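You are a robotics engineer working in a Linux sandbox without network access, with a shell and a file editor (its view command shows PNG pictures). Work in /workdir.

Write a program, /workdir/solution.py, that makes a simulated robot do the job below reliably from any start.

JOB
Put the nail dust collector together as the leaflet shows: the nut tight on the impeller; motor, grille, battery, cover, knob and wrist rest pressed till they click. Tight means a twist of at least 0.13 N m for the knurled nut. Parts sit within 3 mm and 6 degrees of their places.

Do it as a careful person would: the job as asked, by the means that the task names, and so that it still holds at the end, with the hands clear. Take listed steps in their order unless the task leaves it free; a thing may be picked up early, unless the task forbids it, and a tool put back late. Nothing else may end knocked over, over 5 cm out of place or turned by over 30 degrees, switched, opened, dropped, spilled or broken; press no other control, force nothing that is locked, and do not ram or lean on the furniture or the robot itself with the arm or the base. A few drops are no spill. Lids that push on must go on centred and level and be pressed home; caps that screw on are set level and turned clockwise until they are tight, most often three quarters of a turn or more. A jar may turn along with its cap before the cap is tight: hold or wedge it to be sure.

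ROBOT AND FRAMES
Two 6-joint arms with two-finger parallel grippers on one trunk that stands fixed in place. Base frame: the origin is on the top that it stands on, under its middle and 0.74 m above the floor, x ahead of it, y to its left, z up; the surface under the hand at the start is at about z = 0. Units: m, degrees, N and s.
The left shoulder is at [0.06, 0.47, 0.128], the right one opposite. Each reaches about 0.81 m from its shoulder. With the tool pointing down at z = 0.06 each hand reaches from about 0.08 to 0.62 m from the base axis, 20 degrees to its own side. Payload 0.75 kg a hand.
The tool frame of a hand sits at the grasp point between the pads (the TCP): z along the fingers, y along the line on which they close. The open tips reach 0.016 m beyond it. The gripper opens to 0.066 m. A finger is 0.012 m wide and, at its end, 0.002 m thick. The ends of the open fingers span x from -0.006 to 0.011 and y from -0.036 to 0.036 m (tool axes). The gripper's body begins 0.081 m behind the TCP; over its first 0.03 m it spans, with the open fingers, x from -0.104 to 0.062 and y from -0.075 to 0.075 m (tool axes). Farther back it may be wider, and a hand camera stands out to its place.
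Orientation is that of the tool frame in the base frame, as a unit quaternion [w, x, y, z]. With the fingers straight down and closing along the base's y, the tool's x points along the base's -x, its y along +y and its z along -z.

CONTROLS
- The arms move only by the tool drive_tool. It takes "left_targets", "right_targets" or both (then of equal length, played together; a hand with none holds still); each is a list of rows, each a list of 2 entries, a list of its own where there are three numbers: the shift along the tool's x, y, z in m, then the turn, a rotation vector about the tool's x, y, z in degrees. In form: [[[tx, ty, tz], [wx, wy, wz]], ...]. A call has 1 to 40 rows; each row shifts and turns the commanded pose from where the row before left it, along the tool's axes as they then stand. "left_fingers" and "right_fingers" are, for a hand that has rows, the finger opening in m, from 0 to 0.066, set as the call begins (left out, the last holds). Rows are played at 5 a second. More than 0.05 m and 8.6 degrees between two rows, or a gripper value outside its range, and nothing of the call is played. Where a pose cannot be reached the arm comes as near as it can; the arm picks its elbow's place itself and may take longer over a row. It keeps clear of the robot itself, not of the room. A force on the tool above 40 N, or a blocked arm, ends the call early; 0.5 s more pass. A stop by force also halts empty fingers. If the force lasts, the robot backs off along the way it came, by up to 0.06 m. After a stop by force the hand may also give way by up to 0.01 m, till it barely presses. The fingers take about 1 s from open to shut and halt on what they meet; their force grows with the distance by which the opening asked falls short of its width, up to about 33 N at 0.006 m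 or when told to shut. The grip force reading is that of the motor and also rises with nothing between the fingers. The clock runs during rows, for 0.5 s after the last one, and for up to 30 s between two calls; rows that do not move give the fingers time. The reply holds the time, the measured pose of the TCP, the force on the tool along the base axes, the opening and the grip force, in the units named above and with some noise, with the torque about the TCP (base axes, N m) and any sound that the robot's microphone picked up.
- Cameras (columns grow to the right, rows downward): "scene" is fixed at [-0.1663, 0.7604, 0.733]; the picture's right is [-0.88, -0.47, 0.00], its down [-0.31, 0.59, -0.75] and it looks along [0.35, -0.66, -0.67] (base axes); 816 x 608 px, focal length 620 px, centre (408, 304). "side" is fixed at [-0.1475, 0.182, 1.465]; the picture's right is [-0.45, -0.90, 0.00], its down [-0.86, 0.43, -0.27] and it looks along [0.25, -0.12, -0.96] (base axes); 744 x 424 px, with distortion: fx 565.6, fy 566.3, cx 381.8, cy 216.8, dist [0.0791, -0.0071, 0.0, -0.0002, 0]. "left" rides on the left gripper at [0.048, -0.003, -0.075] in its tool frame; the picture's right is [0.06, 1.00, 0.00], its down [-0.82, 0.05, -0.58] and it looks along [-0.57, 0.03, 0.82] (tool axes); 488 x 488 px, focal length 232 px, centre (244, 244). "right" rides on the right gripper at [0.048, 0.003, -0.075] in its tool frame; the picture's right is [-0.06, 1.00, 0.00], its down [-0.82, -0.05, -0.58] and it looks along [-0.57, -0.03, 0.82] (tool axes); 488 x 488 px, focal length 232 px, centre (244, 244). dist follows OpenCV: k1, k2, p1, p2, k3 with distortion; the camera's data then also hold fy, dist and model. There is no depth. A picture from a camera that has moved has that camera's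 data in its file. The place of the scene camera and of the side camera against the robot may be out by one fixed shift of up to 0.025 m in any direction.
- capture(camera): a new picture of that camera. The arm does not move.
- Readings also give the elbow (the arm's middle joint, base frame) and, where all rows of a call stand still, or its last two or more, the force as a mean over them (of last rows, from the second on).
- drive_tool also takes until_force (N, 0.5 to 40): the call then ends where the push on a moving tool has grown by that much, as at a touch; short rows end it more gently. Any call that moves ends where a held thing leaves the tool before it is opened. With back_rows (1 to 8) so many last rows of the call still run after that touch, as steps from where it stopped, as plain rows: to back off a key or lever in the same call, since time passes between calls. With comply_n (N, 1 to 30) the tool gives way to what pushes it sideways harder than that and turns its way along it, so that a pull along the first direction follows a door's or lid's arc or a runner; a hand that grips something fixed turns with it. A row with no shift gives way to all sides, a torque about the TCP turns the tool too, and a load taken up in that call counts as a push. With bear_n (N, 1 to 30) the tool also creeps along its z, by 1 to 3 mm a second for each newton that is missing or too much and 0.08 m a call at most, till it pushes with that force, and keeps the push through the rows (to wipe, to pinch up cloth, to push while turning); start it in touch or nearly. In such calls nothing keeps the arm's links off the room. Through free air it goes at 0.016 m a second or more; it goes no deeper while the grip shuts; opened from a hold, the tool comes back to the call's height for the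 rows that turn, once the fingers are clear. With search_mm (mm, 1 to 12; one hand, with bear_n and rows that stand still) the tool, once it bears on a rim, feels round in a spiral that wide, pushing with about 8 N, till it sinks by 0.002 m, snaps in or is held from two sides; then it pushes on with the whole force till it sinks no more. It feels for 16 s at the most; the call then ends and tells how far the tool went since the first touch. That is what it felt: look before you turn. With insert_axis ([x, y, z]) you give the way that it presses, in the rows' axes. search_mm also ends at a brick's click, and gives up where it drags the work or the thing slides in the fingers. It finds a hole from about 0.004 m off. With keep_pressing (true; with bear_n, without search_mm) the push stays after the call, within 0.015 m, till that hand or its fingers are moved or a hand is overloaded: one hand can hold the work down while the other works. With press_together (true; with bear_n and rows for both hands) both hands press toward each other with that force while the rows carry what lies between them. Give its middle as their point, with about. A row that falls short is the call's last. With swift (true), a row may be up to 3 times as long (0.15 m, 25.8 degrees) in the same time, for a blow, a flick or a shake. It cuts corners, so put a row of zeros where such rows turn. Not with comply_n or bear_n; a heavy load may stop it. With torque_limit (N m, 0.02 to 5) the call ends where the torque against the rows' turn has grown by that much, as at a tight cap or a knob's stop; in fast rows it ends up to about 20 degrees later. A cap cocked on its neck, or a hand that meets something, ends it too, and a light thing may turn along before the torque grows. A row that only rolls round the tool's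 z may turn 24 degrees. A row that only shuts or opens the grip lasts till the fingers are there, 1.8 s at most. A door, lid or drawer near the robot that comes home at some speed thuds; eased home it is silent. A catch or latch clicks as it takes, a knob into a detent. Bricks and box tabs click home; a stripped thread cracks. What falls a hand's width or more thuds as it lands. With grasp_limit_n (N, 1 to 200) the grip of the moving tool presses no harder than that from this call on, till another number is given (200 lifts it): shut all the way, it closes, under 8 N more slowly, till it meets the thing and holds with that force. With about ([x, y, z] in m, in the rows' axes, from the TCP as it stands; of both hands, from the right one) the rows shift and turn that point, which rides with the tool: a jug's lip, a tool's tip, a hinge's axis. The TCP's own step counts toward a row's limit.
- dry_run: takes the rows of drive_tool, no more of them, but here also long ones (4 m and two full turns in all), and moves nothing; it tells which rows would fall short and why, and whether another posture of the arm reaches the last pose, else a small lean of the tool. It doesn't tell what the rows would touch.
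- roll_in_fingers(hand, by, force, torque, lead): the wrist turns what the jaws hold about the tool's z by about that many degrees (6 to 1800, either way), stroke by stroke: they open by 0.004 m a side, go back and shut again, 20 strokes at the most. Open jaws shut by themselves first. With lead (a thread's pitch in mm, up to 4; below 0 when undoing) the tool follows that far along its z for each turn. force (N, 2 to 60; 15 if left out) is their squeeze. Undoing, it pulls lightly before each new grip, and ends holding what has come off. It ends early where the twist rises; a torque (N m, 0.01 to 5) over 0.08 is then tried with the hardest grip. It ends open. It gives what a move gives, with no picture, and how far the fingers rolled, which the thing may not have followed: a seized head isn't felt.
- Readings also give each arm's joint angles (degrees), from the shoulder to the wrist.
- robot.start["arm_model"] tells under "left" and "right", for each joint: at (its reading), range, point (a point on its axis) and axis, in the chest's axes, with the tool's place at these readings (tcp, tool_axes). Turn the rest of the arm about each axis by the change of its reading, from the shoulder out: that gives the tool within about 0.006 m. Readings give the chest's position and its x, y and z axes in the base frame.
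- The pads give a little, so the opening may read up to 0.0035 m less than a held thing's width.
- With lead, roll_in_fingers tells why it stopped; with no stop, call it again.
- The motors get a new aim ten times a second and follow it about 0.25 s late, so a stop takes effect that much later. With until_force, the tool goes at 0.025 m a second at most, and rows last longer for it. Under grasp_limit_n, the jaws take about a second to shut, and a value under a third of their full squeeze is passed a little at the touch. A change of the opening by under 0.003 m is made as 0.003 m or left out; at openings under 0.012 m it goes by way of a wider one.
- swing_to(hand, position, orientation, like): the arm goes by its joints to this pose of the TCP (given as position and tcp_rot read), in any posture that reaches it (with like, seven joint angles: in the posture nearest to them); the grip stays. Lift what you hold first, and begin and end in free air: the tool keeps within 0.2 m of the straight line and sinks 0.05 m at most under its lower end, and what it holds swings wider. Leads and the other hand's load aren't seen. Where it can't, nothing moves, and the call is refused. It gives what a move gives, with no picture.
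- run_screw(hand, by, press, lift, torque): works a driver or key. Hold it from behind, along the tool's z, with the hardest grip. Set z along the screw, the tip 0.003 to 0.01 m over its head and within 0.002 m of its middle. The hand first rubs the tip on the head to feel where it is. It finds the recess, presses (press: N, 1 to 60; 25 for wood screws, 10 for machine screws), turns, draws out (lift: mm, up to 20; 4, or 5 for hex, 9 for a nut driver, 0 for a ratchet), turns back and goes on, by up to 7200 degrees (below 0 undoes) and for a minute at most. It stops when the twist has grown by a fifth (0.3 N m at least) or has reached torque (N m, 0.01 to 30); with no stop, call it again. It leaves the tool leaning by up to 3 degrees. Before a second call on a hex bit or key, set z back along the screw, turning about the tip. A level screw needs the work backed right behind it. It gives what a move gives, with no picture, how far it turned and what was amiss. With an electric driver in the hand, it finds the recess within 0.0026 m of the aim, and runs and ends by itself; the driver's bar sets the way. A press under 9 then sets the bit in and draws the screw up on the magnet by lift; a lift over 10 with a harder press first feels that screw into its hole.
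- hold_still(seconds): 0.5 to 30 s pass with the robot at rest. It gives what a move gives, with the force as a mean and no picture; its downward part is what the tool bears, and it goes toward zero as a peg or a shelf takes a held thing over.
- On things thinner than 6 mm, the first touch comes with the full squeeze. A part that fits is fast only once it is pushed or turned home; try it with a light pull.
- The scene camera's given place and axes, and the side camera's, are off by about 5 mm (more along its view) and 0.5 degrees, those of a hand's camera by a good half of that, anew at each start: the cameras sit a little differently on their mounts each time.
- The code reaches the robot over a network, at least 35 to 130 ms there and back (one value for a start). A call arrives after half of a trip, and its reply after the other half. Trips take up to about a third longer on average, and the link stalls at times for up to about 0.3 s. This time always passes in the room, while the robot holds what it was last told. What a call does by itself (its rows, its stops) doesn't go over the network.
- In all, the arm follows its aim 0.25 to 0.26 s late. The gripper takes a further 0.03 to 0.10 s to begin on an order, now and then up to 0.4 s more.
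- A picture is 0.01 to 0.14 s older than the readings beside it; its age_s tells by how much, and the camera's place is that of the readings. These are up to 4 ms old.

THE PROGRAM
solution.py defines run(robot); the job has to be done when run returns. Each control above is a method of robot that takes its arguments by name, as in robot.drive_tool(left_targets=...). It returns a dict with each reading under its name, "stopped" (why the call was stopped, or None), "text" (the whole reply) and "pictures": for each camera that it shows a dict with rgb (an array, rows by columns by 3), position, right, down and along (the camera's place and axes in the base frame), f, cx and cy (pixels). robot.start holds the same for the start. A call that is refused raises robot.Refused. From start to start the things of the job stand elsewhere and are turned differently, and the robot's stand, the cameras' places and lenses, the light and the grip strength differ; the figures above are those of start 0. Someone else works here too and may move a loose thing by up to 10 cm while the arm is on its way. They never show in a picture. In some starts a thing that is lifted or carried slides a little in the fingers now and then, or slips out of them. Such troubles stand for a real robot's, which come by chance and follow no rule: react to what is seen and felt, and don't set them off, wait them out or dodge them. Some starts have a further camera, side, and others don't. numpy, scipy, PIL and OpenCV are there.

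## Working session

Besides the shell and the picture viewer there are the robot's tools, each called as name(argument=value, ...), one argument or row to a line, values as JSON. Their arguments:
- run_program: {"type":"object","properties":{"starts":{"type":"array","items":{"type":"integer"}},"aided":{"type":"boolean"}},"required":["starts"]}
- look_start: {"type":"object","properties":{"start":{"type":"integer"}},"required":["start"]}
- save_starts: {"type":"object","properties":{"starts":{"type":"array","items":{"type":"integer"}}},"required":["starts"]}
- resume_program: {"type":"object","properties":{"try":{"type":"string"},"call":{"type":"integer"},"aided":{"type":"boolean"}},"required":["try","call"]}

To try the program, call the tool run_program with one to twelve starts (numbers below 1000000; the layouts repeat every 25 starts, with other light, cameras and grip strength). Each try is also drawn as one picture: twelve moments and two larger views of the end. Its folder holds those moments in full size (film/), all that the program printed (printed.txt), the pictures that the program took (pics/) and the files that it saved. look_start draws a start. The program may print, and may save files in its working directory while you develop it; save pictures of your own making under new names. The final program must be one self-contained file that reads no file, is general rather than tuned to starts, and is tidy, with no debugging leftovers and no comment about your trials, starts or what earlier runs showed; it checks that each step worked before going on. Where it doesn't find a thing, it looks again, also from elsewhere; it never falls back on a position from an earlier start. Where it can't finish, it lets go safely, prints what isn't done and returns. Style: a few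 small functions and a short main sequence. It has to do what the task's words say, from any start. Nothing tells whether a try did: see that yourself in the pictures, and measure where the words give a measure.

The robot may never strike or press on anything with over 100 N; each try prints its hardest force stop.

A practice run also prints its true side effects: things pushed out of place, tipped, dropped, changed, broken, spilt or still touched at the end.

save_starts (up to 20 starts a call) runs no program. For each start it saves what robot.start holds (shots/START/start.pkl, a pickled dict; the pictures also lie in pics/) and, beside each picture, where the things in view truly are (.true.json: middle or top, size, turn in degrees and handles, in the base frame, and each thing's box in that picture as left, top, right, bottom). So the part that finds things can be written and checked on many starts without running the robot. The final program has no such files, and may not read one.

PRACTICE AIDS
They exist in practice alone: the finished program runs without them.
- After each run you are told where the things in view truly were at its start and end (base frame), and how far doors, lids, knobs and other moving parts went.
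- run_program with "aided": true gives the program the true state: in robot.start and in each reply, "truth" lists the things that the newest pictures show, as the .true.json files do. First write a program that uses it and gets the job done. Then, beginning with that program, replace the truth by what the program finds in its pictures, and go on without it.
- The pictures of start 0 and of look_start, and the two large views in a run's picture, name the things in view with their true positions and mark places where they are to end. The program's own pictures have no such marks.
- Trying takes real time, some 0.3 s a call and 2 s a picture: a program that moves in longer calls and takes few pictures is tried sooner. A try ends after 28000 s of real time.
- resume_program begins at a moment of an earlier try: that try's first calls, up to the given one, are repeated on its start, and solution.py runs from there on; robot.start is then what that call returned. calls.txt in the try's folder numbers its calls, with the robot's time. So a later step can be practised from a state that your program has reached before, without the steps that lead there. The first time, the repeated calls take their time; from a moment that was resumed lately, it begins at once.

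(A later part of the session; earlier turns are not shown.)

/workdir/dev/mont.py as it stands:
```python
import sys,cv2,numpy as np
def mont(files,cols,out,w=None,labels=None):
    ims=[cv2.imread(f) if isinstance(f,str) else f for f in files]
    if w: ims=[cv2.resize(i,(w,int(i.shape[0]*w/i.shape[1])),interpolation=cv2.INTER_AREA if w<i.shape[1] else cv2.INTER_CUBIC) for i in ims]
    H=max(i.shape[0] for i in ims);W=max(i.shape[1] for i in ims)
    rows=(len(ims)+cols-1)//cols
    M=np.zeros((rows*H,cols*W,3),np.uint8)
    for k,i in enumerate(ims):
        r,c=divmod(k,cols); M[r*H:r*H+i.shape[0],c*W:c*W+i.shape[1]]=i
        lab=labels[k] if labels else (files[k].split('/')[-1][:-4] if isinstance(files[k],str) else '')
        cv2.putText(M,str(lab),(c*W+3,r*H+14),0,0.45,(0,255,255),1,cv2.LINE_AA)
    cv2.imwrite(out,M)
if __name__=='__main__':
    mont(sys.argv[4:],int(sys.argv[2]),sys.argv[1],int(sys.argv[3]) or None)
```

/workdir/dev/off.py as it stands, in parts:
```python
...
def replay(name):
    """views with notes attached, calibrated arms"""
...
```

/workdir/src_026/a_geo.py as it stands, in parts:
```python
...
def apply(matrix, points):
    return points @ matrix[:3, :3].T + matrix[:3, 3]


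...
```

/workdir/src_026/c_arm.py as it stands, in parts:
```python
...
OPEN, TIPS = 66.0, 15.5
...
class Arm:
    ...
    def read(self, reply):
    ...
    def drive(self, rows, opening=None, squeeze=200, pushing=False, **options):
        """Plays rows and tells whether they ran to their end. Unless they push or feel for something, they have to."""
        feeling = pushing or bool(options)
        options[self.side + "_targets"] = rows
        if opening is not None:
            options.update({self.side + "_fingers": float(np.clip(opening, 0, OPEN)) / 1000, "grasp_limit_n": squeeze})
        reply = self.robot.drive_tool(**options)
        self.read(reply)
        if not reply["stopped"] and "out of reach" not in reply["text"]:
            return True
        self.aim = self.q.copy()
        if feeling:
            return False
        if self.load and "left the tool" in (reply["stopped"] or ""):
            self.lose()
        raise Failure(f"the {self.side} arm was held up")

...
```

```bash
cd /workdir && cat src/f_bench.py src/g_plan.py; cat dev/mk.sh; cat dev/hook.py; ls dev runs | head -150
```

```text
# ---------------------------------------------------------------- the bench

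FIXTURES = fixture_shape(), np.eye(4)
CARRY = 105
PARK = (0, 260, 290, 10)
SURVEY = [PARK, (45, 260, 290, 10), (90, 260, 290, 10), (95, 330, 280, -18), (62, 350, 280, -16), (25, 350, 280, -12)]
GAZES = [(260, 0, 25), (220, 60, 0), (180, 0, 0), (220, -60, 10), (200, -10, 35)]
BY_SIZE = "leaflet filter impeller grille rest battery nut cover knob motor".split()


def hand_points(opening):
    """Balls that fill the hand, in the tool's frame: rows of a centre and a radius."""
    finger = [(0, 1, 14.5, 1), (7.5, 1, 14.5, 1), (-3, 4, -5, 5), (7, 4, -5, 5), (-10, 11, -28, 10), (7, 11, -28, 10),
              (-17, 16, -52, 12), (13, 16, -52, 12), (-3, 14, -68, 14)]
    palm = [(10, 59, -89, 19), (-10, 59, -89, 19), (-3, 30, -89, 19), (-92, 12, -115, 20)]
    half = [(x, y + opening / 2, z, r) for x, y, z, r in finger] + palm
    stem = [(48, 0, -90, 14), (-60, 0, -130, 18), (-8, 0, -115, 34), (0, 0, -155, 38), (0, 0, -200, 38)]
    return np.vstack([half, np.multiply(half, (1, -1, 1, 1)), stem])


def level(place):
    return at(*place[:2, 3], 0, heading(place[:, 0]))


class Bench:
    """The arms and what is known about the things on the table."""

    def __init__(self, robot):
        self.arms = [Arm(robot, side) for side in ("left", "right")]
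        self.things = {thing.name: thing for thing in kit()}
        self.housing = self.things["housing"]
        self.fitted, self.shunned, self.searches = {}, [], 0
        self.lost = self.tight = False

    def obstacles(self, *left_out):
        """Shapes and poses of the fixtures and of all known things but these."""
        for name, seat in self.fitted.items():
            self.things[name].place = self.housing.place @ seat
        return [FIXTURES] + [(thing.shape, thing.place) for thing in self.things.values()
                             if thing.place is not None and thing.name not in left_out]

    def click_due(self, thing):
        """Whether the thing has yet to snap in, or something has popped out again."""
        heard = "".join(arm.heard for arm in self.arms)
        return thing.clicks + heard.count("pop") > heard.count("snap")

    def room(self, points, *left_out):
        return np.min([shape.distance(apply(inv(place), points)) for shape, place in self.obstacles(*left_out)], 0)

    def clearance(self, tools, balls, *left_out):
        """For each pose of the tool and each of these balls on it, how far it keeps from the obstacles and the table."""
        points = np.array([apply(tool, balls[:, :3]) for tool in tools])
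        return np.minimum(self.room(points, *left_out), points[..., 2] + 2) - balls[:, 3]

    # ---- moving

    def station(self, arm, bearing, radius, height, tilt):
        inward = -np.sign(arm.pivots[0, 1])
        return arm.posture(at(*arm.pivots[0, :2], 0, inward * bearing) @ at(radius, 0, height) @ turn(Y, tilt) @ DOWN)

    def park(self, arm):
        q = self.station(arm, *PARK)
        if np.abs(q - arm.q).max() > 3 * DEG:
            self.travel(arm, q)

    def make_way(self, arm):
        self.park(self.arms[1 - self.arms.index(arm)])

    def travel(self, arm, q, opening=None):
        """Goes to a posture by the first route that keeps clear, or else by the clearest."""
        def raised(q):
            higher = arm.posture(at(z=50) @ arm.forward(q + arm.offset))
            return q if higher is None else higher

        def drawn_in(q):
            return np.r_[q[0], self.station(arm, 0, 330, 230, 0)[1:5], q[5]]

        def margin(path):
            gaps = self.clearance([arm.forward(q + arm.offset) for q in path], balls, arm.load and arm.load.name).min(1)
            return min(0, gaps.min() - min(22, gaps[0] - 2, gaps[-1] - 2))

        balls = hand_points(max(arm.opening, opening or 0))
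        if arm.load:
            corners = apply(arm.grip, arm.load.shape.edges[::4, :3])
            balls = np.r_[balls, np.c_[corners, np.ones(len(corners))]]
        start, end = (arm.q, raised(arm.q)), (raised(q), q)
        routes = [(arm.q, q), (*start, *end), (arm.q, drawn_in(arm.q), drawn_in(q), q),
                  (*start, drawn_in(arm.q), drawn_in(q), *end)]
        paths = [[step for leg in zip(route, route[1:]) for step in arm.ramp(*leg)] for route in routes]
        arm.follow(max(paths, key=margin), opening=opening)

    # ---- looking

    def scan(self, arm, shift):
        """Pictures of the arm's half of the table; with a shift, from other places."""
        views = []
        self.make_way(arm)
        for bearing, radius, height, tilt in SURVEY:
            self.travel(arm, self.station(arm, bearing - 9 * shift, radius - 15 * shift, height, tilt), OPEN)
            views.append(arm.look())
        return views

    def behold(self, arm, gazes):
        """Pictures of the housing from these distances and sides; the hand leans as far as it needs to."""
        self.make_way(arm)
        for far, spin, least in gazes:
            point, inward = self.housing.place[:3, 3] + 69 * Z, -np.sign(arm.pivots[0, 1])
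            for lean in range(least, 60, 5):
                tool = at(*point, arm.bearing(point)) @ turn(Y, -lean) @ turn(Z, spin * inward) @ DOWN
                tool = tool @ at(0.186 * far - 48, 0, 75 - 0.983 * far)
                q = arm.posture(tool)
                if q is not None and tool[2, 3] > 130 and self.clearance([tool], hand_points(OPEN)).min() > 30:
                    self.travel(arm, q, OPEN)
                    yield arm.look()
                    break

    def calibrate(self, sightings):
        """Finds the joints' offsets that make all sightings of the housing agree; tells whether they do."""
        start = level(sightings[0][0].camera @ sightings[0][1])

        def errors(x):
            self.housing.place = start @ at(x[0], x[1], 0, x[2])
            for arm, offset in zip(self.arms, x[3:].reshape(2, 6)):
                arm.offset = offset * DEG
            misses = [untwist(inv(self.housing.place) @ view.camera @ seen) for view, seen in sightings]
            return np.r_[(misses / spread(0.6, 0.2)).ravel(), x[3:] / np.tile([1.2, 0.6, 0.6, 3, 3, 3], 2)]

        misses = errors(least_squares(errors, np.zeros(15), loss="soft_l1").x)[:-12].reshape(-1, 6)
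        note("misses", misses=misses)  #dev
        return np.percentile(norm(misses[:, :3], axis=1), 75) < 5

    def sight(self, view):
        """The housing's pose in the frame of a camera whose own pose is still rough, or None."""
        arm, area = view.arm, (self.housing.place[:2, 3], (180, 180))
        known = arm.offset
        for roll, pitch in sorted(itertools.product((0, 3.5, -3.5), repeat=2), key=norm):
            arm.offset = known + np.radians([0, 0, 0, roll, pitch, 0])
            for frame, _ in itertools.islice(candidates([view], self.housing, self.housing.lies[0], area, ()), 4):
                place, match = fit(view, self.housing.shape, frame @ at(z=50), spread(4, (1.5, 1.5, 3)), at(z=-50))
                if match > 0.5:
                    place, match = fit(view, self.housing.shape, place @ at(z=50), spread(2, 1.5), at(z=-50))
                if match > 0.7:
                    return inv(view.camera) @ place
        arm.offset = known
        return None

    def learn_arms(self):
        """Sights the housing with both hands; gives the pictures if they tell the arms' errors."""
        sightings, agreed = [], False
        for arm in self.arms:
            for view in self.behold(arm, GAZES):
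                if (seen := self.sight(view)) is not None:
                    sightings.append((view, seen))
                    agreed = self.calibrate(sightings)
        enough = all(sum(view.arm is arm for view, _ in sightings) > 1 for arm in self.arms)
        return [view for view, _ in sightings if agreed and enough]

    def get_bearings(self):
        """Looks over the table, learns the arms' errors on the housing and finds the parts."""
        for shift in range(3):
            views = []
            for arm in self.arms:
                scan = self.scan(arm, shift)
                arm.mount, arm.hue = np.median([fit_mount(view)[0] for view in scan], 0), table_hue(scan)
                views += scan
            self.housing.place = next(candidates(views, self.housing, self.housing.lies[0], TABLE, [FIXTURES]), [None])[0]
            if self.housing.place is not None and (near := self.learn_arms()):
                return self.take_stock(views + near)
        raise GiveUp("the housing is nowhere to be seen")

    def take_stock(self, views):
        """Finds all loose things anew."""
        loose = [self.things[name] for name in BY_SIZE if name not in self.fitted]
        for thing in loose:
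            thing.place = None
        for thing in loose:
            area = ((500, 0), (250, 400)) if thing.name == "leaflet" else TABLE
            found = locate(views, thing, area, self.obstacles())
            thing.place = found.place if found.sure > 0.04 else None


# ---------------------------------------------------------------- planning

Plan = namedtuple("Plan", "cost arm grip goal")
NO_PLAN = Plan(np.inf, None, None, None)
PLAY, HOVER = 10, 90
TILTS = (0, -12, 12, -24, 24, -36)
RIGHTING = [(0, -64, 14), (0, -79, 29), (0, -90, 40), (180, 49, 14), (180, 64, 29), (180, 77, 40)]


def upright(place):
    return place[2, 2] > 0.9


def turns(period):
    return [at(yaw=yaw) for yaw in np.arange(0, 360, period or 15)]


def cheapest(plans):
    return min(plans, key=lambda plan: plan.cost, default=NO_PLAN)


def grip_on(thing, tips):
    """The pose of a thing in the tool, from the pose of the fingertips on it; the nut is held on the wrist's axis."""
    return inv(tips @ DOWN @ at(-1.0 if thing.name == "nut" else -2.5, 0, -TIPS))


class Planner:
    """Chooses the arm, the grip and the way for one thing."""

    def __init__(self, bench, thing):
        self.bench, self.thing, self.strains = bench, thing, {}

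    def strain(self, arm, place, grip):
        """How awkward it is to hold the thing at this place and over it; infinite if it can't be done."""
        tool = place @ inv(grip)
        key = (arm.side, *np.round(tool[:3].ravel() + 0.0003, 2))
        if key not in self.strains:
            self.strains[key] = np.inf
            tools = [at(z=z) @ tool for z in np.linspace(0, CARRY - place[2, 3], 5)]
            q = arm.posture(tool)
            if q is not None and all(arm.posture(above) is not None for above in (tools[-1], tool @ at(z=-HOVER))):
                balls = hand_points(self.thing.width + PLAY)
                gaps = self.bench.clearance(tools + [tool @ at(z=-HOVER)], balls, self.thing.name)
                if gaps.min() > 0.5:
                    squeeze = max(0, 3 - gaps[:, balls[:, 3] > 6].min() / 5) ** 2
                    stretch = max(0, norm(apply(tool, -200 * Z) - arm.pivots[1]) - 530) / 60
                    failed = sum(norm(gap(tool, other) / spread(20, 20)) < 1 for other in self.bench.shunned)
                    self.strains[key] = squeeze + stretch + 2 * failed + (q[5] / 2) ** 2 + q[3] ** 2
        return self.strains[key]

    def best(self, start, goals, grips, extra):
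        picks = [(extra + self.strain(arm, start, grip), arm, grip) for arm in self.bench.arms for grip in grips]
        return cheapest(Plan(cost + self.strain(arm, goal, grip), arm, grip, goal)
                        for cost, arm, grip in picks if cost < np.inf for goal in goals)

    def carry(self, start, goals, tilts, shifts=(0,), leans=(0,)):
        """The best plan with the hand tilted, shifted along the thing and leant across it by one of these amounts."""
        thing, plan = self.thing, NO_PLAN
        for lean, tilt, shift in itertools.product(leans, tilts, shifts):
            if (extra := abs(lean) / 3 + abs(tilt) / 12 + abs(shift) / 15) < plan.cost:
                height = max(thing.grip, 2 + (thing.width + PLAY) / 2 * abs(lean) * DEG) + 5 * abs(tilt) * DEG
                grips = [grip_on(thing, at(shift, 0, height) @ spin @ turn(X, lean) @ turn(Y, tilt))
                         for spin in turns(0 if thing.round else 180)]
                plan = cheapest([plan, self.best(start, goals, grips, extra)])
        return plan

    def seat(self, start):
        thing = self.thing
        goals = [level(self.bench.housing.place) @ thing.seat @ spin for spin in turns(thing.lies[-1].period)]
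        return self.carry(start, goals, (0,) if thing.name == "nut" else TILTS)

    def move(self, start, spot):
        dodges = () if self.thing.round else ((0, 22, -22), (0, 12, -12))
        return self.carry(start, [spot @ spin for spin in turns(30)], TILTS, *dodges)

    def tip(self, start, spot, ways):
        """The best plan to take a thing that lies on its side to the spot, leaning in one of these ways."""
        plans = []
        for yaw, tilt, lean in ways:
            foot = -apply(turn(Y, lean), self.thing.shape.edges[:, :3])[:, 2].min()
            goals = [spot @ spin @ at(z=foot) @ turn(Y, lean) for spin in turns(30)]
            grip = grip_on(self.thing, at(z=5, yaw=yaw) @ turn(Y, tilt) @ at(z=-7))
            plans.append(self.best(start, goals, [grip], lean / 15))
        return cheapest(plans)

    def right(self, start, spot):
        return self.tip(start, spot, RIGHTING)

    def shift(self, start, spot):
        return self.tip(start, spot, [(yaw, tilt + side, 94) for yaw, side in ((0, -94), (180, 94)) for tilt in (0, -20, 20)])

    def free_spots(self):
        """Clear places on the table, those on the thing's way to the housing first."""
        spots = np.array([(x, y, 8) for x in range(-60, 440, 25) for y in range(-450, 451, 25)], float)
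        room = self.bench.room(spots, self.thing.name)
        way = norm(spots - self.thing.place[:3, 3], axis=1) + 0.7 * norm(spots - self.bench.housing.place[:3, 3], axis=1)
        order = np.argsort(way - 3 * np.minimum(room, 80))
        return [at(*spots[k, :2]) for k in order if room[k] > self.thing.shape.radius + 25]

    def via(self, first, then):
        """The best plan of the first kind to a free spot from which there is one of the second kind."""
        plans, barren = [], []
        for spot in self.free_spots():
            if len(plans) < 5 and all(norm(spot - other) > 40 for other in barren):
                plan = first(self.thing.place, spot)
                if plan.cost < np.inf and (onward := then(plan.goal).cost) < np.inf:
                    plans.append(plan._replace(cost=plan.cost + onward + 0.1 * len(plans)))
                else:
                    barren.append(spot)
        return cheapest(plans)

    def next_leg(self):
        """The next plan on the thing's way, and whether it ends at its seat."""
        start = self.thing.place
        if upright(start) and not self.thing.aloft() and (plan := self.seat(start)).cost < np.inf:
            return plan, True
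        plan = self.via(self.move if upright(start) else self.right, lambda goal: self.seat(level(goal)))
        if plan.cost == np.inf and not upright(start):
            plan = self.via(self.shift, lambda goal: self.right(goal, level(goal)))
        if plan.cost == np.inf:
            raise GiveUp("no hand can get at it")
        return plan, False
#!/bin/bash
# usage: mk.sh file... : builds solution.py from src + extra + hook
cd /workdir; cat "$@" dev/hook.py > solution.py; python -c "import ast;ast.parse(open('solution.py').read())"; wc -l solution.py


# ======== development wrapper (not part of the final program)
import pickle, os, time as _time, traceback, ctypes, resource
np.set_printoptions(precision=2, suppress=True, linewidth=170)
cv2.setNumThreads(1)
    for _n in ('openblas_set_num_threads', 'scipy_openblas_set_num_threads64_', 'scipy_openblas_set_num_threads'):
        with suppress(Exception): getattr(ctypes.CDLL(_l), _n)(1)
class Enough(BaseException): pass
OUT, COUNT, LAST, MARKS = [None], [0], [None], []
def log(*x): pickle.dump(x, OUT[0]); OUT[0].flush()
class Logged:
    def __init__(s, robot):
        s._r = robot; s.start = LAST[0] = robot.start; s.Refused = robot.Refused; log('start', {}, robot.start)
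    def __getattr__(s, name):
        def call(**kw):
            if COUNT[0] > 900 or LAST[0]['time'] > 2100: raise Enough()
            r = getattr(s._r, name)(**kw); log(name, kw, r); COUNT[0] += 1
            if 'time' in r: LAST[0] = r
            return r
        return call
def note(tag, **kw): log('note', dict(tag=tag, **kw), None)
_run = run
def run(robot):
    t = _time.process_time(); OUT[0] = open('log.pkl', 'wb')
    try: _run(Logged(robot))
    except (Exception, Enough): print(*[l[:110] for l in traceback.format_exc().split('\n') if 'File' in l][1:], traceback.format_exc().split('\n')[-2], sep='\n')
    finally: print('\ncalls', COUNT[0], 'time', round(LAST[0]['time']), 'cpu', round(_time.process_time() - t), 'MB', resource.getrusage(0).ru_maxrss // 1000)
def checkpoint(b, tag, **kw):
    arms = [{**{k: getattr(a, k) for k in ('mount', 'offset', 'bias', 'aim', 'q', 'hue', 'grip', 'opening', 'force', 'heard')}, 'load': a.load and a.load.name} for a in b.arms]
    MARKS.append(pickle.loads(pickle.dumps(dict(tag=tag, call=COUNT[0], time=LAST[0]['time'], arms=arms, places={k: t.place for k, t in b.things.items()}, fitted=b.fitted, kw=kw))))
    pickle.dump((None, MARKS), open('marks.pkl', 'wb')); open('marks.txt', 'a').write(f"{COUNT[0]} {tag}\n")
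def say(*a): print(*[str(x).replace('  ', ' ').replace('[ ', '[') for x in a], end='; ')
dev:
Ts.pkl
Ts2.pkl
Ts3.pkl
W005.pkl
an1.py
ba.py
base0.py
base1.py
cal007.pkl
calls.py
f1.py
f2.py
fake.py
geo.py
h1.py
h2.py
h3.py
h4.py
hook.py
k1.py
k2.py
k3.py
k4.py
k5.py
kin.pkl
lay.py
leaf.py
lg.py
m.png
m0.png
m14.png
m2.png
mk.sh
mont.py
motor.pkl
names.py
off.py
p1.py
p2.py
pa.txt
parts.pkl
pb.txt
plan_a.txt
plot.py
rs.sh
sh.py
st.py
t1.py
t10.py
t11.py
t12.py
t13.py
t14.py
t15.py
t16.py
t17.py
t18.py
t19.py
t2.py
t20.py
t21.py
t22.py
t23.py
t24.py
t25.py
t26.py
t27.py
t28.py
t29.py
t3.py
t30.py
t31.py
t32.py
t33.py
t34.py
t35.py
t36.py
t4.py
t40.py
t41.py
t42.py
t43.py
t44.py
t45.py
t46.py
t47.py
t48.py
t49.py
t5.py
t50.py
t51.py
t52.py
t53.py
t54.py
t55.py
t6.py
t60.py
t61.py
t62.py
t63.py
t64.py
t65.py
t66.py
t67.py
t68.py
t69.py
t7.py
t70.py
t71.py
t72.py
t73.py
t8.py
t80.py
t81.py
t82.py
t83.py
t84.py
t85.py
t9.py
v1.py
x1.py
x2.py
x3.py
x4.py
x5.py
x6.py
x7.py
x8.py
x_guard.py

runs:
003_start0
004_start0
005_start0
006_start11
006_start13
006_start2
007_start0
007_start1
007_start14
007_start17
007_start20
007_start21
007_start23
007_start3
007_start4
007_start7
008_start4
009_start0
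```

```bash
cd /workdir && cat dev/t84.py; python dev/t84.py $(ls runs | grep ^026) 2>&1 | cut -c1-260; for r in $(ls runs | grep ^026); do echo == $r; cat runs/$r/printed.txt | cut -c1-330; done
```

```text
exec(open('/workdir/dev/off.py').read())
for run in sys.argv[1:]:
    L,arms,V=replay(run);H=None;hs=[]
    for n,kw,r in L[1:]:
        if n=='note' and kw['tag']=='housing' and kw['match']>.5 and not hs:H=kw['place']
        if n=='drive_tool':
            s='left' if 'left_targets' in kw else 'right';a=arms[s];a.read(r)
            if 'torque_limit' in kw:hs.append(apply(a.tool,TIPS*Z)[2]-apply(H,np.r_[WELL,36])[2])
    if hs:print(run,np.round(hs[:4],1),np.round(np.median(hs[4:]),1),np.round(hs[-1],1))
026_start17 [6.3 1.2 0.6 0.1] 1.8 1.5
026_start21 [4.2 2.1 1.6 1. ] 1.7 1.7
026_start22 [7.4 1.  0.6 0.5] 1.5 0.5
026_start23 [4.1 0.6 0.3 0.2] 1.9 1.7
026_start24 [ 7.2  0.4 -3.1 -2.7] 0.3 1.1
026_start6 [ 7.7 -0.3  1.6  2.9] 1.3 1.9
026_start7 [5.4 1.5 0.5 0.1] 1.5 1.2
026_start8 [ 6.7  1.1 -0.1 -0.7] 1.5 1.6
== 026_start17

motor r 8.2 via 139; 
motor r 4.4  177; tap [-0.7 -0.3 -5.1]; in [-0.7 -0.2 -0.1]; p 18;  snap; 
impeller l 1.8  222; tap [0.  1.2 -5.8]; in [-0.3 0.9 0.1]; seen [0.  0.7 -1.6] 0 0.73;  ; 
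nut r 2.2  282; gauge [0.6 0.9 -2.1]; tap [-0.3 -0.7 -3.1]; 4; -1; -1; -2; -2; -2; -2; -2; -1; -1; -0; -0; -0; 0; 0; 0; 0; 0; 0; 0; -0; -0; -1; -1; -1 STALL; tighten [0.18 0.16 0.23 0.22 0.3 ] 0.1 22.7;  ; 
filter l 1.6  621; tap [0.3 1.3 -2.9]; in [0.1 0.7 -0.2]; seen [0.3 0.3 -0.8] 2 0.71;  ; 
grille l 1.7  676; tap [-1.2 0.8 -4.6]; in [-1.1 0.4 0.3]; p 18; p 27; snap ; 
battery r 0.6  732; tap [-1.1 -0.4 -5.8]; in [-0.2 -0.2 3.9]; p 18;  snap; 
cover r 7.1 via 799; 
cover r 0.2  835; tap [-0.4 -0.5 -6.8]; in [0.1 0.4 0.8]; p 18;  snap; 
knob r 0.0  876; tap [-0.3 -2.1 -1.6]; tap [-0.1 0.1 -4.6]; in [0.3 0.2 2.5]; p 18;  snap; 
rest r 0.1  968; tap [-0.3 -0.4 -5.2]; in [0.6 -0.1 0.7]; p 18; p 27;  snap; 
calls 464 time 1029 cpu 98 MB 361
== 026_start21

motor r 12.2 via 140; 
motor r 5.1  175; tap [-0.1 0.2 -4.8]; in [0.2 1.1 0.5]; p 18;  snap; 
impeller l 0.4  229; Trouble with the impeller: it has been moved.

impeller l 0.4  241; tap [-0.5 1. -7.5]; in [-0.3 0.3 -1. ]; seen [-0. -0.1 -1.3] 1 0.7;  ; 
nut r 3.3 via 303; 
nut l 2.7  346; gauge [0.4 -0.7 -1.4]; tap [-0.1 0.4 -4.1]; 2; 0; -0; -1; -1; -1; -1; -1; -1; -1; -1; -0; 0; 0; 0; 0; 0; 0; 0; 0; -0; -0; -0; -0; -0 STALL; tighten [0.16 0.16 0.17 0.25 0.23] 0.1 22.4;  ; 
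filter l 0.2  671; tap [-0.4 1.1 -5.2]; in [0.6 0.9 -1.5]; seen [-0.2 0.7 0.2] 2 0.69;  ; 
grille l 0.0  728; tap [-0.7 0.6 -3.8]; in [-0.5 0.1 1.2]; p 18; p 27; snap ; 
battery r 0.9  788; tap [-0.4 -0.4 -6.9]; in [0.2 0.3 5.7]; p 18;  snap; 
cover r 0.9  844; tap [-0.8 -0.3 -4.6]; in [-0.1 0.9 1.2]; p 18;  snap; 
knob r 0.0  889; tap [0.3 2.5 -0.7]; tap [0.1 -0.2 -5.5]; in [0.1 0.1 1.2]; p 18;  snap; 
rest r 2.1  959; tap [-0.2 -0.1 -3.4]; in [0.8 -0.7 0.2]; p 18; p 27;  snap; 
calls 469 time 1040 cpu 108 MB 364
== 026_start22

motor r 8.0 via 145; 
motor r 4.9  180; tap [-0.4 0.1 -4.7]; in [-0.2 0.3 0.5]; p 18;  snap; 
impeller l 0.2  264; tap [-0.3 1. -5.9]; in [-0.5 0.6 -0.9]; seen [0.1 0.2 -1.8] 1 0.79;  ; 
nut r 2.8  311; Trouble with the nut: it has been moved.

nut r 3.0  324; gauge [0.4 0.5 -1.1]; tap [-0. -0.3 -4. ]; 5; -1; -1; -2; -2; -1; -1; -1; -1; -0; -0; 2; -0; -1; -1; -1; -1; -0; 0; -0; -0; -0; 1; -2; -2 STALL; tighten [-0.03 0.18 0.18 0.19 0.2  0.3 ] 0.1 22.7; p 18; p 27; p 35;  popsnap; 
filter l 0.0  669; tap [-0.6 0.5 -6.3]; in [-0.4 -0.3 -0.7]; seen [0.1 -0.6 -1.1] 1 0.77;  ; 
grille l 0.0  714; tap [-0.9 0.5 -4. ]; in [-0.6 -0.1 0.8]; p 18; p 27; snap ; 
battery r 0.8  782; tap [-1.3 -0.2 -6.1]; in [-0.9 0.5 5.3]; p 18;  snap; 
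cover r 0.3  851; tap [0.4 0.2 -5.7]; in [0.5 0.5 0.6]; p 18;  snap; 
knob r 1.1  892; tap [0.5 0. -4.4]; in [1.1 0.6 0.3]; p 18;  snap; 
rest r 3.9  948; tap [0.3 0. -4.8]; in [0.8 0.8 1.1]; p 18; p 27;  snap; 
calls 446 time 1001 cpu 96 MB 366
== 026_start23

motor l 8.3 via 145; 
motor r 5.6  196; tap [-0.4 -0.9 -1.4]; in [-0.1 0.2 4.4]; SHOVE [0.6 0.8 1.7] True; p 18;  snap; 
impeller l 0.4  277; tap [-0.4 0.7 -7.1]; in [-0.1 -0. -0.7]; seen [0.1 -0.6 -1.7] 1 0.76;  ; 
nut l 5.9 via 347; 
nut l 3.0  376; gauge [0.3 -1.1 -2. ]; tap [-0.1 0.6 -3.8]; 2; -1; -2; -2; -1; -1; -1; -1; -0; -0; 0; 0; 0; 0; 0; 0; -0; -0; -0; -0; -0; -0; -0; -0; -0 STALL; tighten [0.16 0.18 0.15 0.16 0.2 0.22 0.2 0.18] 0.12 22.7;  ; 
filter l 0.2  709; tap [-0.3 -1. -8.3]; in [-0. -0.3 4. ]; SHOVE [-0.1 -0.6 -1.5] True; seen [0.2 0.7 -0.1] 2 0.74;  ; 
grille l 0.0  767; tap [-0.5 0.4 -3.8]; in [-0.2 -0.1 1.1]; p 18; p 27; snap ; 
battery l 0.4  827; tap [-0.8 0.6 -6.6]; in [-0.1 0.3 4.8]; p 18; snap ; 
cover r 1.1  883; tap [-0.1 -0.8 -7.3]; in [0.2 0.6 0.8]; p 18;  snap; 
knob l 0.9  962; tap [-0.8 1. -2.4]; in [0.2 -0.6 0.8]; p 18; snap ; 
rest r 2.6  1009; Trouble with the rest: it has been moved.

rest l 3.8  1028; tap [-0.8 -0.4 -1.4]; tap [0.7 -0.9 -1.5]; tap [0.  1. -7.5]; in [-0.3 1.1 0.1]; p 18; p 27; snap ; 
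calls 509 time 1125 cpu 106 MB 365
== 026_start24

motor r 8.9 via 141; 
motor r 4.9  184; tap [0.2 0.1 -5.2]; in [0.4 0.5 0.8]; p 18;  snap; 
impeller l 0.1  234; tap [-0.2 1.1 -7.6]; in [0.  0.4 -1.2]; seen [0.2 -0. -1.6] 0 0.7;  ; 
nut r 3.1  285; gauge [0.5 0.9 -2. ]; tap [0.6 1.2 0.2]; tap [-0.8 -1.3 -2. ]; 5; -2; -5; -5; -3; -2; -2; -1; -1; 0; -1; 1; -0; -0 POP; p 18; p 27; -5; -2; -2; 1; Trouble with the nut: the fingers find no hold on it.
seen [0.2 -0.3 0.1] 0 0.7; -2; -3; -3; -3; -2; -2; -1; -1 POP; p 18; -1 STALL POP; p 18; p 27; p 35; tighten [0.16 0.18 0.23 0.22 0.24] 0.09 22.6; seen [0. -0.2 0.4] 1 0.61; p 18; poke [-2.7 2.3 7.8]; popsnappopsnap popsnap; 
filter l 0.0  823; tap [-0.5 0.5 -6.2]; in [-0.1 -0.2 -1. ]; seen [0.3 0.9 -0.8] 1 0.79;  ; 
grille l 0.1  870; Trouble with the grille: it slipped out of the fingers.

SEARCH; 
grille l 0.0  959; tap [-0.1 0.7 -4.8]; in [0.2 0.2 -0.1]; p 18; p 27; thudsnap ; 
battery r 0.4  1023; tap [-1. -0.1 -5.9]; in [-0.3 0.2 5.3]; p 18;  snap; 
cover r 0.3  1086; tap [-0.4 -0.4 -10.8]; in [-0.1 0.2 1.1]; p 18; p 27;  snap; 
knob r 0.0  1146; tap [0. -0.1 -7.2]; in [0.3 0. 2.2]; p 18;  snap; 
rest r 1.7  1191; tap [-0.5 -0.2 -6.2]; in [0. 0.5 0.9]; p 18; p 27;  snap; 
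calls 553 time 1248 cpu 117 MB 363
== 026_start6

motor r 8.5 via 140; Trouble with the motor: it has been moved.

motor r 8.5 via 198; 
motor l 4.9  246; tap [-0.3 0.2 -5.3]; in [-0.1 -0.4 0.5]; p 18; snap ; 
impeller l 0.2  300; tap [-0.4 0.1 -5.7]; in [-0.1 -0.2 -1.3]; seen [0.1 -0.4 -1.5] 0 0.69;  ; 
nut r 3.0  353; gauge [0.6 0.9 -1.9]; tap [-0.2 -0.4 -3.9]; 6; -2; -0; 1; -0; -1; -3; -1; -2; -1; -1; -2; -1; 1; 1; 1; -1; -2; 0; -1; -1; -0; 0; 0; -0 STALL; tighten [0.13 0.14 0.14 0.16 0.18 0.19 0.24 0.22] 0.11 22.4;  ; 
filter l 0.0  704; tap [-0.4 0.5 -6.1]; in [0.2 0.1 -0.8]; seen [0.3 0.9 -0.6] 1 0.73;  ; 
grille l 0.1  783; tap [1.1 0.6 0.2]; in [1.9 -0.2 1.9]; p 18; p 27; p 35; UNCLICKED [0.4 2.6 3.5] False; Trouble with the grille: it does not go in.

SEARCH; 
grille l 0.1  929; tap [-0.3 -0.1 -2.6]; in [0. -0.4 2.3]; SHOVE [-0. -1.1 2.5] False; tap [0.6 3. -2.4]; in [0.6 2.9 2.6]; SHOVE [0. 2.1 1.1] True; p 18; p 27; snap ; 
battery r 0.7  1023; tap [-1.2 -0.4 -3.5]; in [-0.4 -0.2 5.8]; p 18;  snap; 
cover r 2.0  1097; tap [-0.5 -0.4 -5.4]; in [-0.3 0.2 1.2]; p 18;  snap; 
knob r 0.0  1144; tap [-0.5 -0.1 -3.5]; in [-0.1 0.3 1.1]; p 18;  snap; 
rest r 3.7  1214; tap [-0.3 0. -7.1]; in [0.5 0.9 1. ]; p 18; p 27;  snap; 
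calls 582 time 1306 cpu 162 MB 365
== 026_start7

motor r 8.4 via 140; 
motor r 4.4  179; tap [-0.  0.3 -6.2]; in [0.1 0.6 -0.6]; p 18;  snap; 
impeller l 1.8  246; tap [-0.  1. -4.1]; in [0.9 0.1 10.6]; seen [0.4 0.1 -1.7] 0 0.7;  ; 
nut r 2.3  300; gauge [0.4 0.5 -1.3]; tap [0. -0.4 -3.9]; 3; -0; -2; -2; -2; -2; -2; -1; -1; -1; -0; -0; -0; 0; 0; 0; 0; 0; 0; -0; -1; -1; -0; -1; -1 STALL; tighten [0.1 0.04 0.13 0.01 0.1 0.22 0.14 0.2 0.18 0.24 0.22] 0.08 22.4;  ; 
filter r 1.3  619; tap [-0.8 -0.5 -6.2]; in [-0.4 0.2 0.3]; seen [0.4 0.2 -1.3] 0 0.77;  ; 
grille l 1.7  668; tap [-0.4 1. -4. ]; in [-0.1 0.5 0.6]; p 18; p 27; snap ; 
battery r 0.8  723; tap [-0.3 -0.3 -5.5]; in [0.6 0. 3.6]; p 18; p 27; p 35; UNCLICKED [-0.7 0.1 1.1] True; seen [-0.5 0.  1.5] 3 0.91; poke [-2.9 -2.1 8. ];  snap; 
cover r 0.7  821; Trouble with the cover: it has been moved.

cover r 0.5  842; tap [-0.7 -0.5 -6.6]; in [0. 0.3 1. ]; p 18;  snap; 
knob r 0.0  906; tap [-0.1 -0.2 -4.7]; in [0.1 0.4 1.3]; p 18;  snap; 
rest r 0.1  954; tap [0. -0. -0.6]; tap [-1.1 1.6 -2.5]; in [-0.8 2.6 0.9]; p 18; p 27;  snap; 
calls 468 time 1015 cpu 94 MB 362
== 026_start8

motor r 9.0 via 141; 
motor r 4.7  180; tap [-0.1 0.4 -6.1]; in [0.2 0.9 -0.8]; p 18; p 27;  snap; 
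impeller l 0.2  252; tap [-0.3 1.1 -7.1]; in [0.1 -0.1 -1. ]; seen [-0.2 0. -1.5] 0 0.76;  ; 
nut r 2.5  308; gauge [0.5 1.2 -2.4]; tap [-0.1 -0.5 -3.9]; 5; -1; -2; -3; -2; -2; -2; -2; -1; 1; -1; -1; -0; -0; -0; -0; -0; -0; -1; 1; 1; -1; -1; -1; -0 STALL; tighten [0.18 0.22 0.2 0.21] 0.08 22.9;  ; 
filter l 0.3  650; tap [-0.3 0.4 -7.2]; in [0.1 -0.5 -1.1]; seen [-0.1 -0.8 -1. ] 1 0.74;  ; 
grille l 0.1  717; tap [0. -0.1 -5. ]; in [0. -0.1 -0.2]; p 18; p 27; snap ; 
battery r 0.6  772; tap [-0.7 -0.5 -6.7]; in [0.1 -0.1 4.3]; p 18;  snap; 
cover r 0.8  831; tap [-0. -0.2 -6.8]; in [0.2 0.5 1.1]; p 18;  snap; 
knob r 0.0  893; tap [-0.1 -0.1 -6. ]; in [0. 0.4 1.1]; p 18;  snap; 
rest r 0.7  943; tap [-0.6 -1.5 -5.8]; in [0.1 -0.8 1.7]; p 18; p 27;  snap; 
calls 451 time 992 cpu 94 MB 363
```

```bash
cd /workdir && ls runs | awk -F_ '{print $1}' | uniq -c | tr '\n' ' '; echo; grep -H "Trouble\|Not done" runs/0{1[5-9],2}*/printed.txt | sed -e 's/printed.txt:.*\(Trouble with\|Not done\)/ \1/' | grep -v "has been moved" | cut -c1-170
```

```text
      1 003       1 004       1 005       3 006      10 007       1 008       1 009       2 010       1 011       1 012       1 013       1 014       1 015       4 016       1 017       2 018       1 019       3 020      12 021       6 022       8 023       8 024       1 025       8 026 
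runs/016_start0/ Trouble with the nut: it lies askew in the fingers.
runs/016_start0/ Trouble with the nut: it lies askew in the fingers.
runs/016_start0/ Trouble with the nut: the fingers met something.
runs/016_start0/ Trouble with the nut: the fingers met something.
runs/016_start0/ Trouble with the nut: the fingers met something.
runs/016_start0/ Trouble with the nut: the fingers met something.
runs/016_start0/ Trouble with the nut: it lies askew in the fingers.
runs/016_start0/ Trouble with the nut: the fingers met something.
runs/016_start0/ Trouble with the nut: the fingers met something.
runs/016_start0/ Trouble with the nut: the fingers met something.
runs/016_start0/ Not done: nut, filter, grille, battery, cover, knob, rest (all tries failed).
runs/016_start11/ Trouble with the nut: the fingers met something.
runs/016_start11/ Trouble with the cover: the fingers met something.
runs/016_start11/ Trouble with the cover: the fingers met something.
runs/016_start11/ Trouble with the cover: the fingers met something.
runs/016_start11/ Trouble with the cover: the fingers met something.
runs/016_start11/ Trouble with the cover: the right arm was stopped on its way.
runs/016_start11/ Trouble with the cover: the right arm was stopped on its way.
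runs/016_start11/ Trouble with the cover: the right arm was stopped on its way.
runs/016_start11/ Trouble with the cover: the right arm was stopped on its way.
runs/016_start11/ Trouble with the cover: the right arm was stopped on its way.
runs/016_start11/ Trouble with the cover: the right arm was stopped on its way.
runs/016_start11/ Not done: cover, knob, rest (all tries failed).
runs/016_start2/ Trouble with the nut: it lies askew in the fingers.
runs/016_start2/ Trouble with the nut: it lies askew in the fingers.
runs/016_start2/ Trouble with the grille: the left arm was stopped on its way.
runs/016_start2/ Trouble with the rest: the housing is not where it was.
runs/016_start2/ Trouble with the rest: the housing is not where it was.
runs/016_start2/ Trouble with the rest: the housing is not where it was.
runs/016_start2/ Trouble with the rest: the housing is not where it was.
runs/016_start2/ Trouble with the rest: the housing is not where it was.
runs/016_start2/ Trouble with the rest: the housing is not where it was.
runs/016_start2/ Trouble with the rest: the housing is not where it was.
runs/016_start2/ Trouble with the rest: the housing is not where it was.
runs/016_start2/ Trouble with the rest: the housing is not where it was.
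runs/016_start2/ Trouble with the rest: the housing is not where it was.
runs/016_start2/ Not done: rest (all tries failed).
runs/016_start7/ Trouble with the filter: the housing is not where it was.
runs/016_start7/ Trouble with the filter: the housing is not where it was.
runs/016_start7/ Trouble with the filter: the housing is not where it was.
runs/016_start7/ Trouble with the filter: the housing is not where it was.
runs/016_start7/ Trouble with the filter: the housing is not where it was.
runs/016_start7/ Trouble with the filter: the housing is not where it was.
runs/016_start7/ Trouble with the filter: the housing is not where it was.
runs/016_start7/ Trouble with the filter: the housing is not where it was.
runs/016_start7/ Trouble with the filter: the housing is not where it was.
runs/016_start7/ Trouble with the filter: the housing is not where it was.
runs/016_start7/ Not done: filter, grille, battery, cover, knob, rest (all tries failed).
runs/018_start0/ Trouble with the motor: it slipped out of the fingers.
runs/018_start0/ Not done: motor, impeller, nut, filter, grille, battery, cover, knob, rest (row 1 steps farther than a row can; nothing moved).
runs/018_start5/ Not done: motor, impeller, nut, filter, grille, battery, cover, knob, rest (row 1 steps farther than a row can; nothing moved).
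runs/021_start11/ Not done: nut, filter, grille, battery, cover, knob, rest (the fingers find no hold on it).
runs/021_start5/ Not done: motor, impeller, nut, filter, grille, battery, cover, knob, rest (row 1 steps farther than a row can; nothing moved).
runs/021_start7/ Trouble with the motor: it does not stay where it is seen.
runs/021_start7/ Trouble with the motor: it does not stay where it is seen.
runs/021_start7/ Trouble with the motor: it does not stay where it is seen.
runs/021_start7/ Trouble with the motor: it does not stay where it is seen.
runs/021_start7/ Trouble with the motor: it does not stay where it is seen.
runs/021_start7/ Trouble with the motor: it does not stay where it is seen.
runs/021_start7/ Trouble with the motor: it does not stay where it is seen.
runs/021_start7/ Not done: motor, impeller, nut, filter, grille, battery, cover, knob, rest (all tries failed).
runs/021_start9/ Trouble with the motor: it is out of the right arm's reach.
runs/021_start9/ Trouble with the motor: it does not stay where it is seen.
runs/021_start9/ Not done: motor, impeller, nut, filter, grille, battery, cover, knob, rest (all tries failed).
runs/022_start11/ Trouble with the grille: it slipped out of the fingers.
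runs/022_start5/ Trouble with the nut: the fingers find no hold on it.
runs/022_start5/ Trouble with the filter: it does not sit in its place.
runs/023_start1/ Trouble with the grille: it slipped out of the fingers.
runs/023_start6/ Not done: grille, battery, cover, knob, rest (it does not click).
runs/023_start7/ Not done: rest (it does not click).
runs/023_start8/ Not done: motor, impeller, nut, filter, grille, battery, cover, knob, rest (it does not click).
runs/024_start10/ Trouble with the motor: it slipped out of the fingers.
runs/024_start10/ Trouble with the rest: it slipped out of the fingers.
runs/024_start10/ Not done: rest (no hand can get at it).
runs/024_start17/ Trouble with the nut: the right arm was held up.
runs/024_start17/ Trouble with the nut: the right arm was held up.
runs/024_start17/ Trouble with the nut: the right arm was held up.
runs/024_start17/ Trouble with the nut: the fingers find no hold on it.
runs/024_start17/ Trouble with the cover: the right arm was held up.
runs/024_start17/ Trouble with the cover: the right arm was held up.
runs/024_start17/ Trouble with the cover: the right arm was held up.
runs/024_start17/ Trouble with the cover: the right arm was held up.
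runs/024_start17/ Trouble with the cover: the right arm was held up.
runs/024_start17/ Trouble with the cover: the right arm was held up.
runs/024_start17/ Trouble with the cover: the right arm was held up.
runs/024_start17/ Trouble with the cover: the right arm was held up.
runs/024_start17/ Trouble with the cover: the right arm was held up.
runs/024_start17/ Trouble with the cover: the right arm was held up.
runs/024_start17/ Not done: cover, knob, rest (all tries failed).
runs/024_start20/ Trouble with the motor: it lies askew in the fingers.
runs/026_start24/ Trouble with the nut: the fingers find no hold on it.
runs/026_start24/ Trouble with the grille: it slipped out of the fingers.
runs/026_start6/ Trouble with the grille: it does not go in.
```

```bash
cd /workdir && cat dev/off.py; cat dev/t40.py; cat dev/t34.py; cat dev/calls.py; ls runs/026_start24 | head -20
```

```text
import sys,pickle,time,glob,os;sys.path.insert(0,'/workdir/dev')
exec(''.join(open(f).read() for f in sorted(glob.glob('/workdir/src/[a-y]_*.py'))))
np.set_printoptions(precision=2,suppress=True,linewidth=170)
from mont import mont
class Stub:
    Refused=Exception
class Lazy(View):
    def __init__(s,arm,p):
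        s.arm,s.q,s.opening,s.pic=arm,arm.q.copy(),arm.opening,p;s.rgb=p['rgb'];s.focal,s.centre=p['f'],np.array([p['cx'],p['cy']])-.5
    @property
    @lru_cache(40)
    def free(s):return s.mask()
def readlog(name):
    f=open(f'/workdir/runs/{name}/log.pkl','rb');L=[]
    while True:
        try:x=pickle.load(f)
        except Exception:break
        if isinstance(x,list):return x
        L.append(x)
    return L
def loadrun(name):
    L=readlog(name);r=Stub();r.start=L[0][2]
    arms={s:Arm(r,s) for s in('left','right')};views=[]
    if 'pictures' in r.start and r.start['left_width']>.06:
        for a in arms.values():a.mount=fit_mount(View(a,r.start['pictures'][a.side]))[0]
    n=0
    for k,(name,kw,rep) in enumerate(L[1:],1):
        if name!='note':n+=1
        if name=='capture':
            a=arms[kw['camera']];p=rep['pictures'][a.side];v=Lazy(a,p);v.call=n;v.tag=L[k+1][1].get('tag') if k+1<len(L) else None;v.truth=rep.get('truth');views.append(v)
        elif rep and 'left_position' in rep:
            for a in arms.values():a.read(rep)
    return L,arms,views
def truth(n):
    out={}
    import json
    for f in glob.glob(f'/workdir/shots/{n%25}/pics/*.true.json'):
        for t in json.load(open(f))['things']:out[t['name'].split()[-1].replace('pack','battery')]=(np.array(t['centre'])*1e3,t['yaw'])
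    return out
def bgr(v):return np.uint8(v.rgb[...,::-1]).copy()
def draw(v,items,z=2,crop=None,others=()):
    im=cv2.resize(bgr(v),None,fx=z,fy=z,interpolation=cv2.INTER_CUBIC);U=[]
    for shape,T in items:
        S=v.visible(shape,T,others)
        if not len(S):continue
        u=v.project(apply(inv(v.camera)@T,S[:,:3]));U.append(u)
        for p in u:cv2.circle(im,tuple(np.round(((p+.5)*z-.5)*8).astype(int)),9,(0,0,255),-1,cv2.LINE_AA,3)
    if crop and U:
        u=np.vstack(U);h=int(max(crop,(u.max(0)-u.min(0)).max()/2+8));h=min(h,244);m=np.clip(((u.min(0)+u.max(0))/2).astype(int),h,488-h);im=im[(m[1]-h)*z:(m[1]+h)*z,(m[0]-h)*z:(m[0]+h)*z]
    return im
def load007(n):
    L,arms,V=loadrun(f'007_start{n}');o,H=pickle.load(open('/workdir/dev/cal007.pkl','rb'))[n]
    for s,a in arms.items():a.offset=o[s]
    return arms,V,H
N007=(0,1,3,4,7,14,17,20,21,23)
def ba(build,p0,free,items,rounds=(4,3,2,2),show=True):
    """items: [view,frame,body,slack,others]; frame is the prior mean"""
    p=dict(p0);xs=[np.zeros(6) if len(it)<6 else it[5] for it in items];nf=len(free)
    for reach in rounds:
        sh=build(**p);A=np.eye(nf)*.05;b=np.zeros(nf);blocks=[];ms=[]
        for it,x in zip(items,xs):
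            v,F,B,slack,oth=it[:5];place=F@twist(x)@B;eye=apply(inv(place),v.camera[:3,3]);S=sh.outline(eye)
            vis=v.visible(sh,place,oth);idx=np.array([np.flatnonzero((S==r).all(1))[0] for r in vis],int)
            if len(idx)<12:blocks.append(None);continue
            C=inv(v.camera)@F;e,n,w=v.edges(moved(C@twist(x)@B,S[idx]),reach,2.)
            f=lambda S,x:((v.project(apply(C@twist(x)@B,S[idx,:3]))-e)*n).sum(1)
            r=f(S,x);cols=[]
            for k in free:
                for h in(1e-4,-1e-4):
                    S2=build(**{**p,k:p[k]+h}).outline(eye)
                    if len(S2)==len(S):break
                cols.append((f(S2,x)-r)/h)
            Jp=np.array(cols).T;Jx=np.array([(f(S,x+np.eye(6)[i]*1e-5)-r)/1e-5 for i in range(6)]).T
            W=w/((.3+.15*reach**1.3)**2+(2*r)**2);Hxx=Jx.T*W@Jx+np.diag(slack**-2.);Hpx=Jp.T*W@Jx;gx=Jx.T*W@r+x/slack**2;Hi=inv(Hxx)
            A+=Jp.T*W@Jp-Hpx@Hi@Hpx.T;b+=Jp.T*W@r-Hpx@Hi@gx;blocks.append((Hi,Hpx,gx));ms.append(np.mean(np.sqrt(w)*np.exp(-(r/.9)**2)))
        d=-np.linalg.solve(A,b)*1.3;p.update({k:p[k]+x for k,x in zip(free,d)})
        xs=[x if bl is None else x-1.3*bl[0]@(bl[2]+bl[1].T@d/1.3) for x,bl in zip(xs,blocks)]
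    if show:print(len(items),' '.join(f'{k}={p[k]:.2f}({s:.2f})' for k,s in zip(free,np.sqrt(np.diag(inv(A))))),'match',np.percentile(ms,[10,50,90]))
    return p,[it[1]@twist(x)@it[2] for it,x in zip(items,xs)]
def replay(name):
    """views with notes attached, calibrated arms"""
    L,arms,V=loadrun(name);c=[l[1] for l in L if l[0]=='note' and l[1]['tag'] in('cal','resume')]
    base=0
    if c and c[0]['tag']=='cal':
        for a,o,m in zip(arms.values(),c[0]['o'],c[0]['m']):a.offset=o;a.mount=m
    elif c:
        base=c[0]['mark']['call']
        for a,d in zip(arms.values(),c[0]['mark']['arms']):a.offset=d['offset'];a.mount=d['mount'];a.hue=d['hue']
    it=iter(V);v=None;nm=''
    for n,kw,rep in L[1:]:
        if n=='capture':v=next(it);v.notes={};v.call+=base;v.name=nm
        elif n=='note' and v is not None:
            v.notes[kw['tag']]=kw;nm=v.name=kw.get('name',nm)
    return L,arms,V
KIT={t.name:t for t in kit()}
def show(v,z=1,crop=None):
    it=[];n=v.notes;lab=f'{v.call} {v.name}'
    if 'measure' in n:it.append((KIT[v.name].shape,n['measure']['place']));lab+=f" m{n['measure']['match']:.2f}"
    if 'load' in n:it.append((KIT[v.name].shape,v.tool@n['load']['grip']));lab+=f" l{n['load']['match']:.2f}"
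    im=draw(v,it,z,crop if 'housing' not in n else None)
    if 'housing' in n:
        S=v.visible(KIT['housing'].shape,n['housing']['place'],it);lab+=f" h{n['housing']['match']:.2f}"
        for p in v.project(apply(inv(v.camera)@n['housing']['place'],S[:,:3])):cv2.circle(im,tuple(np.round(((p+.5)*z-.5)*8).astype(int)),9,(255,0,255),-1,cv2.LINE_AA,3)
    return im,lab+' '+' '.join(k for k in n if k not in('measure','load','housing'))
def sheet(V,cols=4,w=400,out='/workdir/dev/m.png',z=2,crop=None):
    r=[show(v,z,crop) for v in V];mont([x[0] for x in r],cols,out,w,[x[1] for x in r])
def note(*a,**k):pass
def say(*a):print(*a)
exec(open('/workdir/dev/off.py').read())
L=readlog(sys.argv[1]);k=0;last=None
for n,kw,r in L:
    if n=='note':continue
    T=r.get('truth');T=T['things'] if isinstance(T,dict) else T
    if T and int(sys.argv[2])<=k<=int(sys.argv[3]):
        for t in T:
            if t['name'].split()[-1] in sys.argv[4:]:print(k,t)
    k+=1
exec(open('/workdir/dev/off.py').read())
L,arms,V=replay(sys.argv[1]);lo,hi=int(sys.argv[2]),int(sys.argv[3]);k=0;last=None
for n,kw,r in L[1:]:
    if n=='note':continue
    k+=1
    if lo<=k<=hi:
        T=r.get('truth');T=T['things'] if isinstance(T,dict) else T
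        if T:
            s=' | '.join(f"{t['name'].split()[-1]} {np.round(np.array(t['centre'])*1e3,1).tolist()} {t['yaw']}" for t in T if t['name'].split()[-1] in sys.argv[4:])
            if s!=last or r.get('heard'):print(k,n[:4],s,r.get('heard') or '')
            last=s
exec(open('/workdir/dev/off.py').read())
L,arms,V=replay(sys.argv[1]);lo,hi=int(sys.argv[2]),int(sys.argv[3]);k=0;t=0
for n,kw,r in L[1:]:
    if n=='note':
        if lo<=k<=hi:
            if kw['tag']=='load':g=gap(kw['prior'],kw['grip']);print('    load',kw['name'],'m%.2f'%kw['match'],g[:3].round(1),(g[3:]/DEG).round(1))
            elif kw['tag'] in('measure','housing'):g=gap(kw['prior'],kw['place']);print('   ',kw['tag'],kw.get('name',''),'m%.2f'%kw['match'],kw['place'][:3,3].round(1),g[:3].round(1),(g[3:]/DEG).round(1),kw.get('shown',''))
            else:print('   ',kw['tag'],{a:(b.round(2) if isinstance(b,np.ndarray) else b) for a,b in kw.items() if a!='tag' and not(isinstance(b,np.ndarray) and b.ndim>1) and not isinstance(b,list)})
        continue
    k+=1
    if n=='drive_tool':
        s='left' if 'left_targets' in kw else 'right';a=arms[s];a.read(r)
        if lo<=k<=hi:print(k,s[0],len(kw[s+'_targets']),'%.1fs'%(r['time']-t),'tips',apply(a.tool,TIPS*Z).round(1),'z',(a.tool[:2,2]/DEG).round(1),'q5',round(a.q[5]/DEG),'F',a.force,'T',r[s+'_wrist_torque'][2],'o',round(a.opening,1),r[s+'_grip_force'],*[f'{x}={np.round(y,3)}' for x,y in kw.items() if 'targets' not in x and x!='insert_axis'],(r.get('heard') or '')[:30],(r['stopped'] or '')[:100])
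        t=r['time']
calls.txt
film
film.png
log.pkl
marks.pkl
marks.txt
pics
printed.txt
solution.py
```

```bash
cd /workdir && cat > dev/t86.py <<'E'
exec(open('/workdir/dev/off.py').read())
for run in sys.argv[1:]:
    L,arms,V=replay(run);k=0;nm='';pk=None;hist=[]
    for n,kw,r in L[1:]:
        if n=='note':
            if kw['tag']=='pick':nm=kw['name'];pk=k;t0=t
            continue
        k+=1
        if n=='drive_tool':
            s='left' if 'left_targets' in kw else 'right';a=arms[s];p0=apply(a.tool,TIPS*Z);a.read(r);t=r['time']
            if 'left the tool' in (r['stopped'] or '') or 'thud' in (r.get('heard') or ''):
                print(run,k,nm,'picked',pk,'dt %.1f'%(t-t0),p0.round(),apply(a.tool,TIPS*Z).round(),r.get('heard'),(r['stopped'] or '')[:80])
E
python dev/t86.py 022_start11 023_start1 024_start10 024_start20 026_start24 018_start0
```

```text
022_start11 331 grille picked 326 dt 10.5 [316. 433. 111.] [338. 255. 175.] thud stopped in row 16 (left hand): the held thing left the tool; the commanded pose 
023_start1 325 grille picked 322 dt 6.1 [350. 363.   6.] [347. 367. 111.] thud stopped in row 13 (left hand): the held thing left the tool; the commanded pose 
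024_start10 59 motor picked 56 dt 5.0 [  59. -148.   10.] [  58. -150.   67.] None stopped in row 6 (right hand): the held thing left the tool; the commanded pose 
024_start10 517 rest picked 512 dt 9.2 [ 443. -341.  106.] [ 383. -106.  115.] None stopped in row 12 (right hand): the held thing left the tool; the commanded pose
026_start24 364 grille picked 359 dt 8.5 [327. 403. 111.] [372. 263. 130.] thud stopped in row 8 (left hand): the held thing left the tool; the commanded pose i
```

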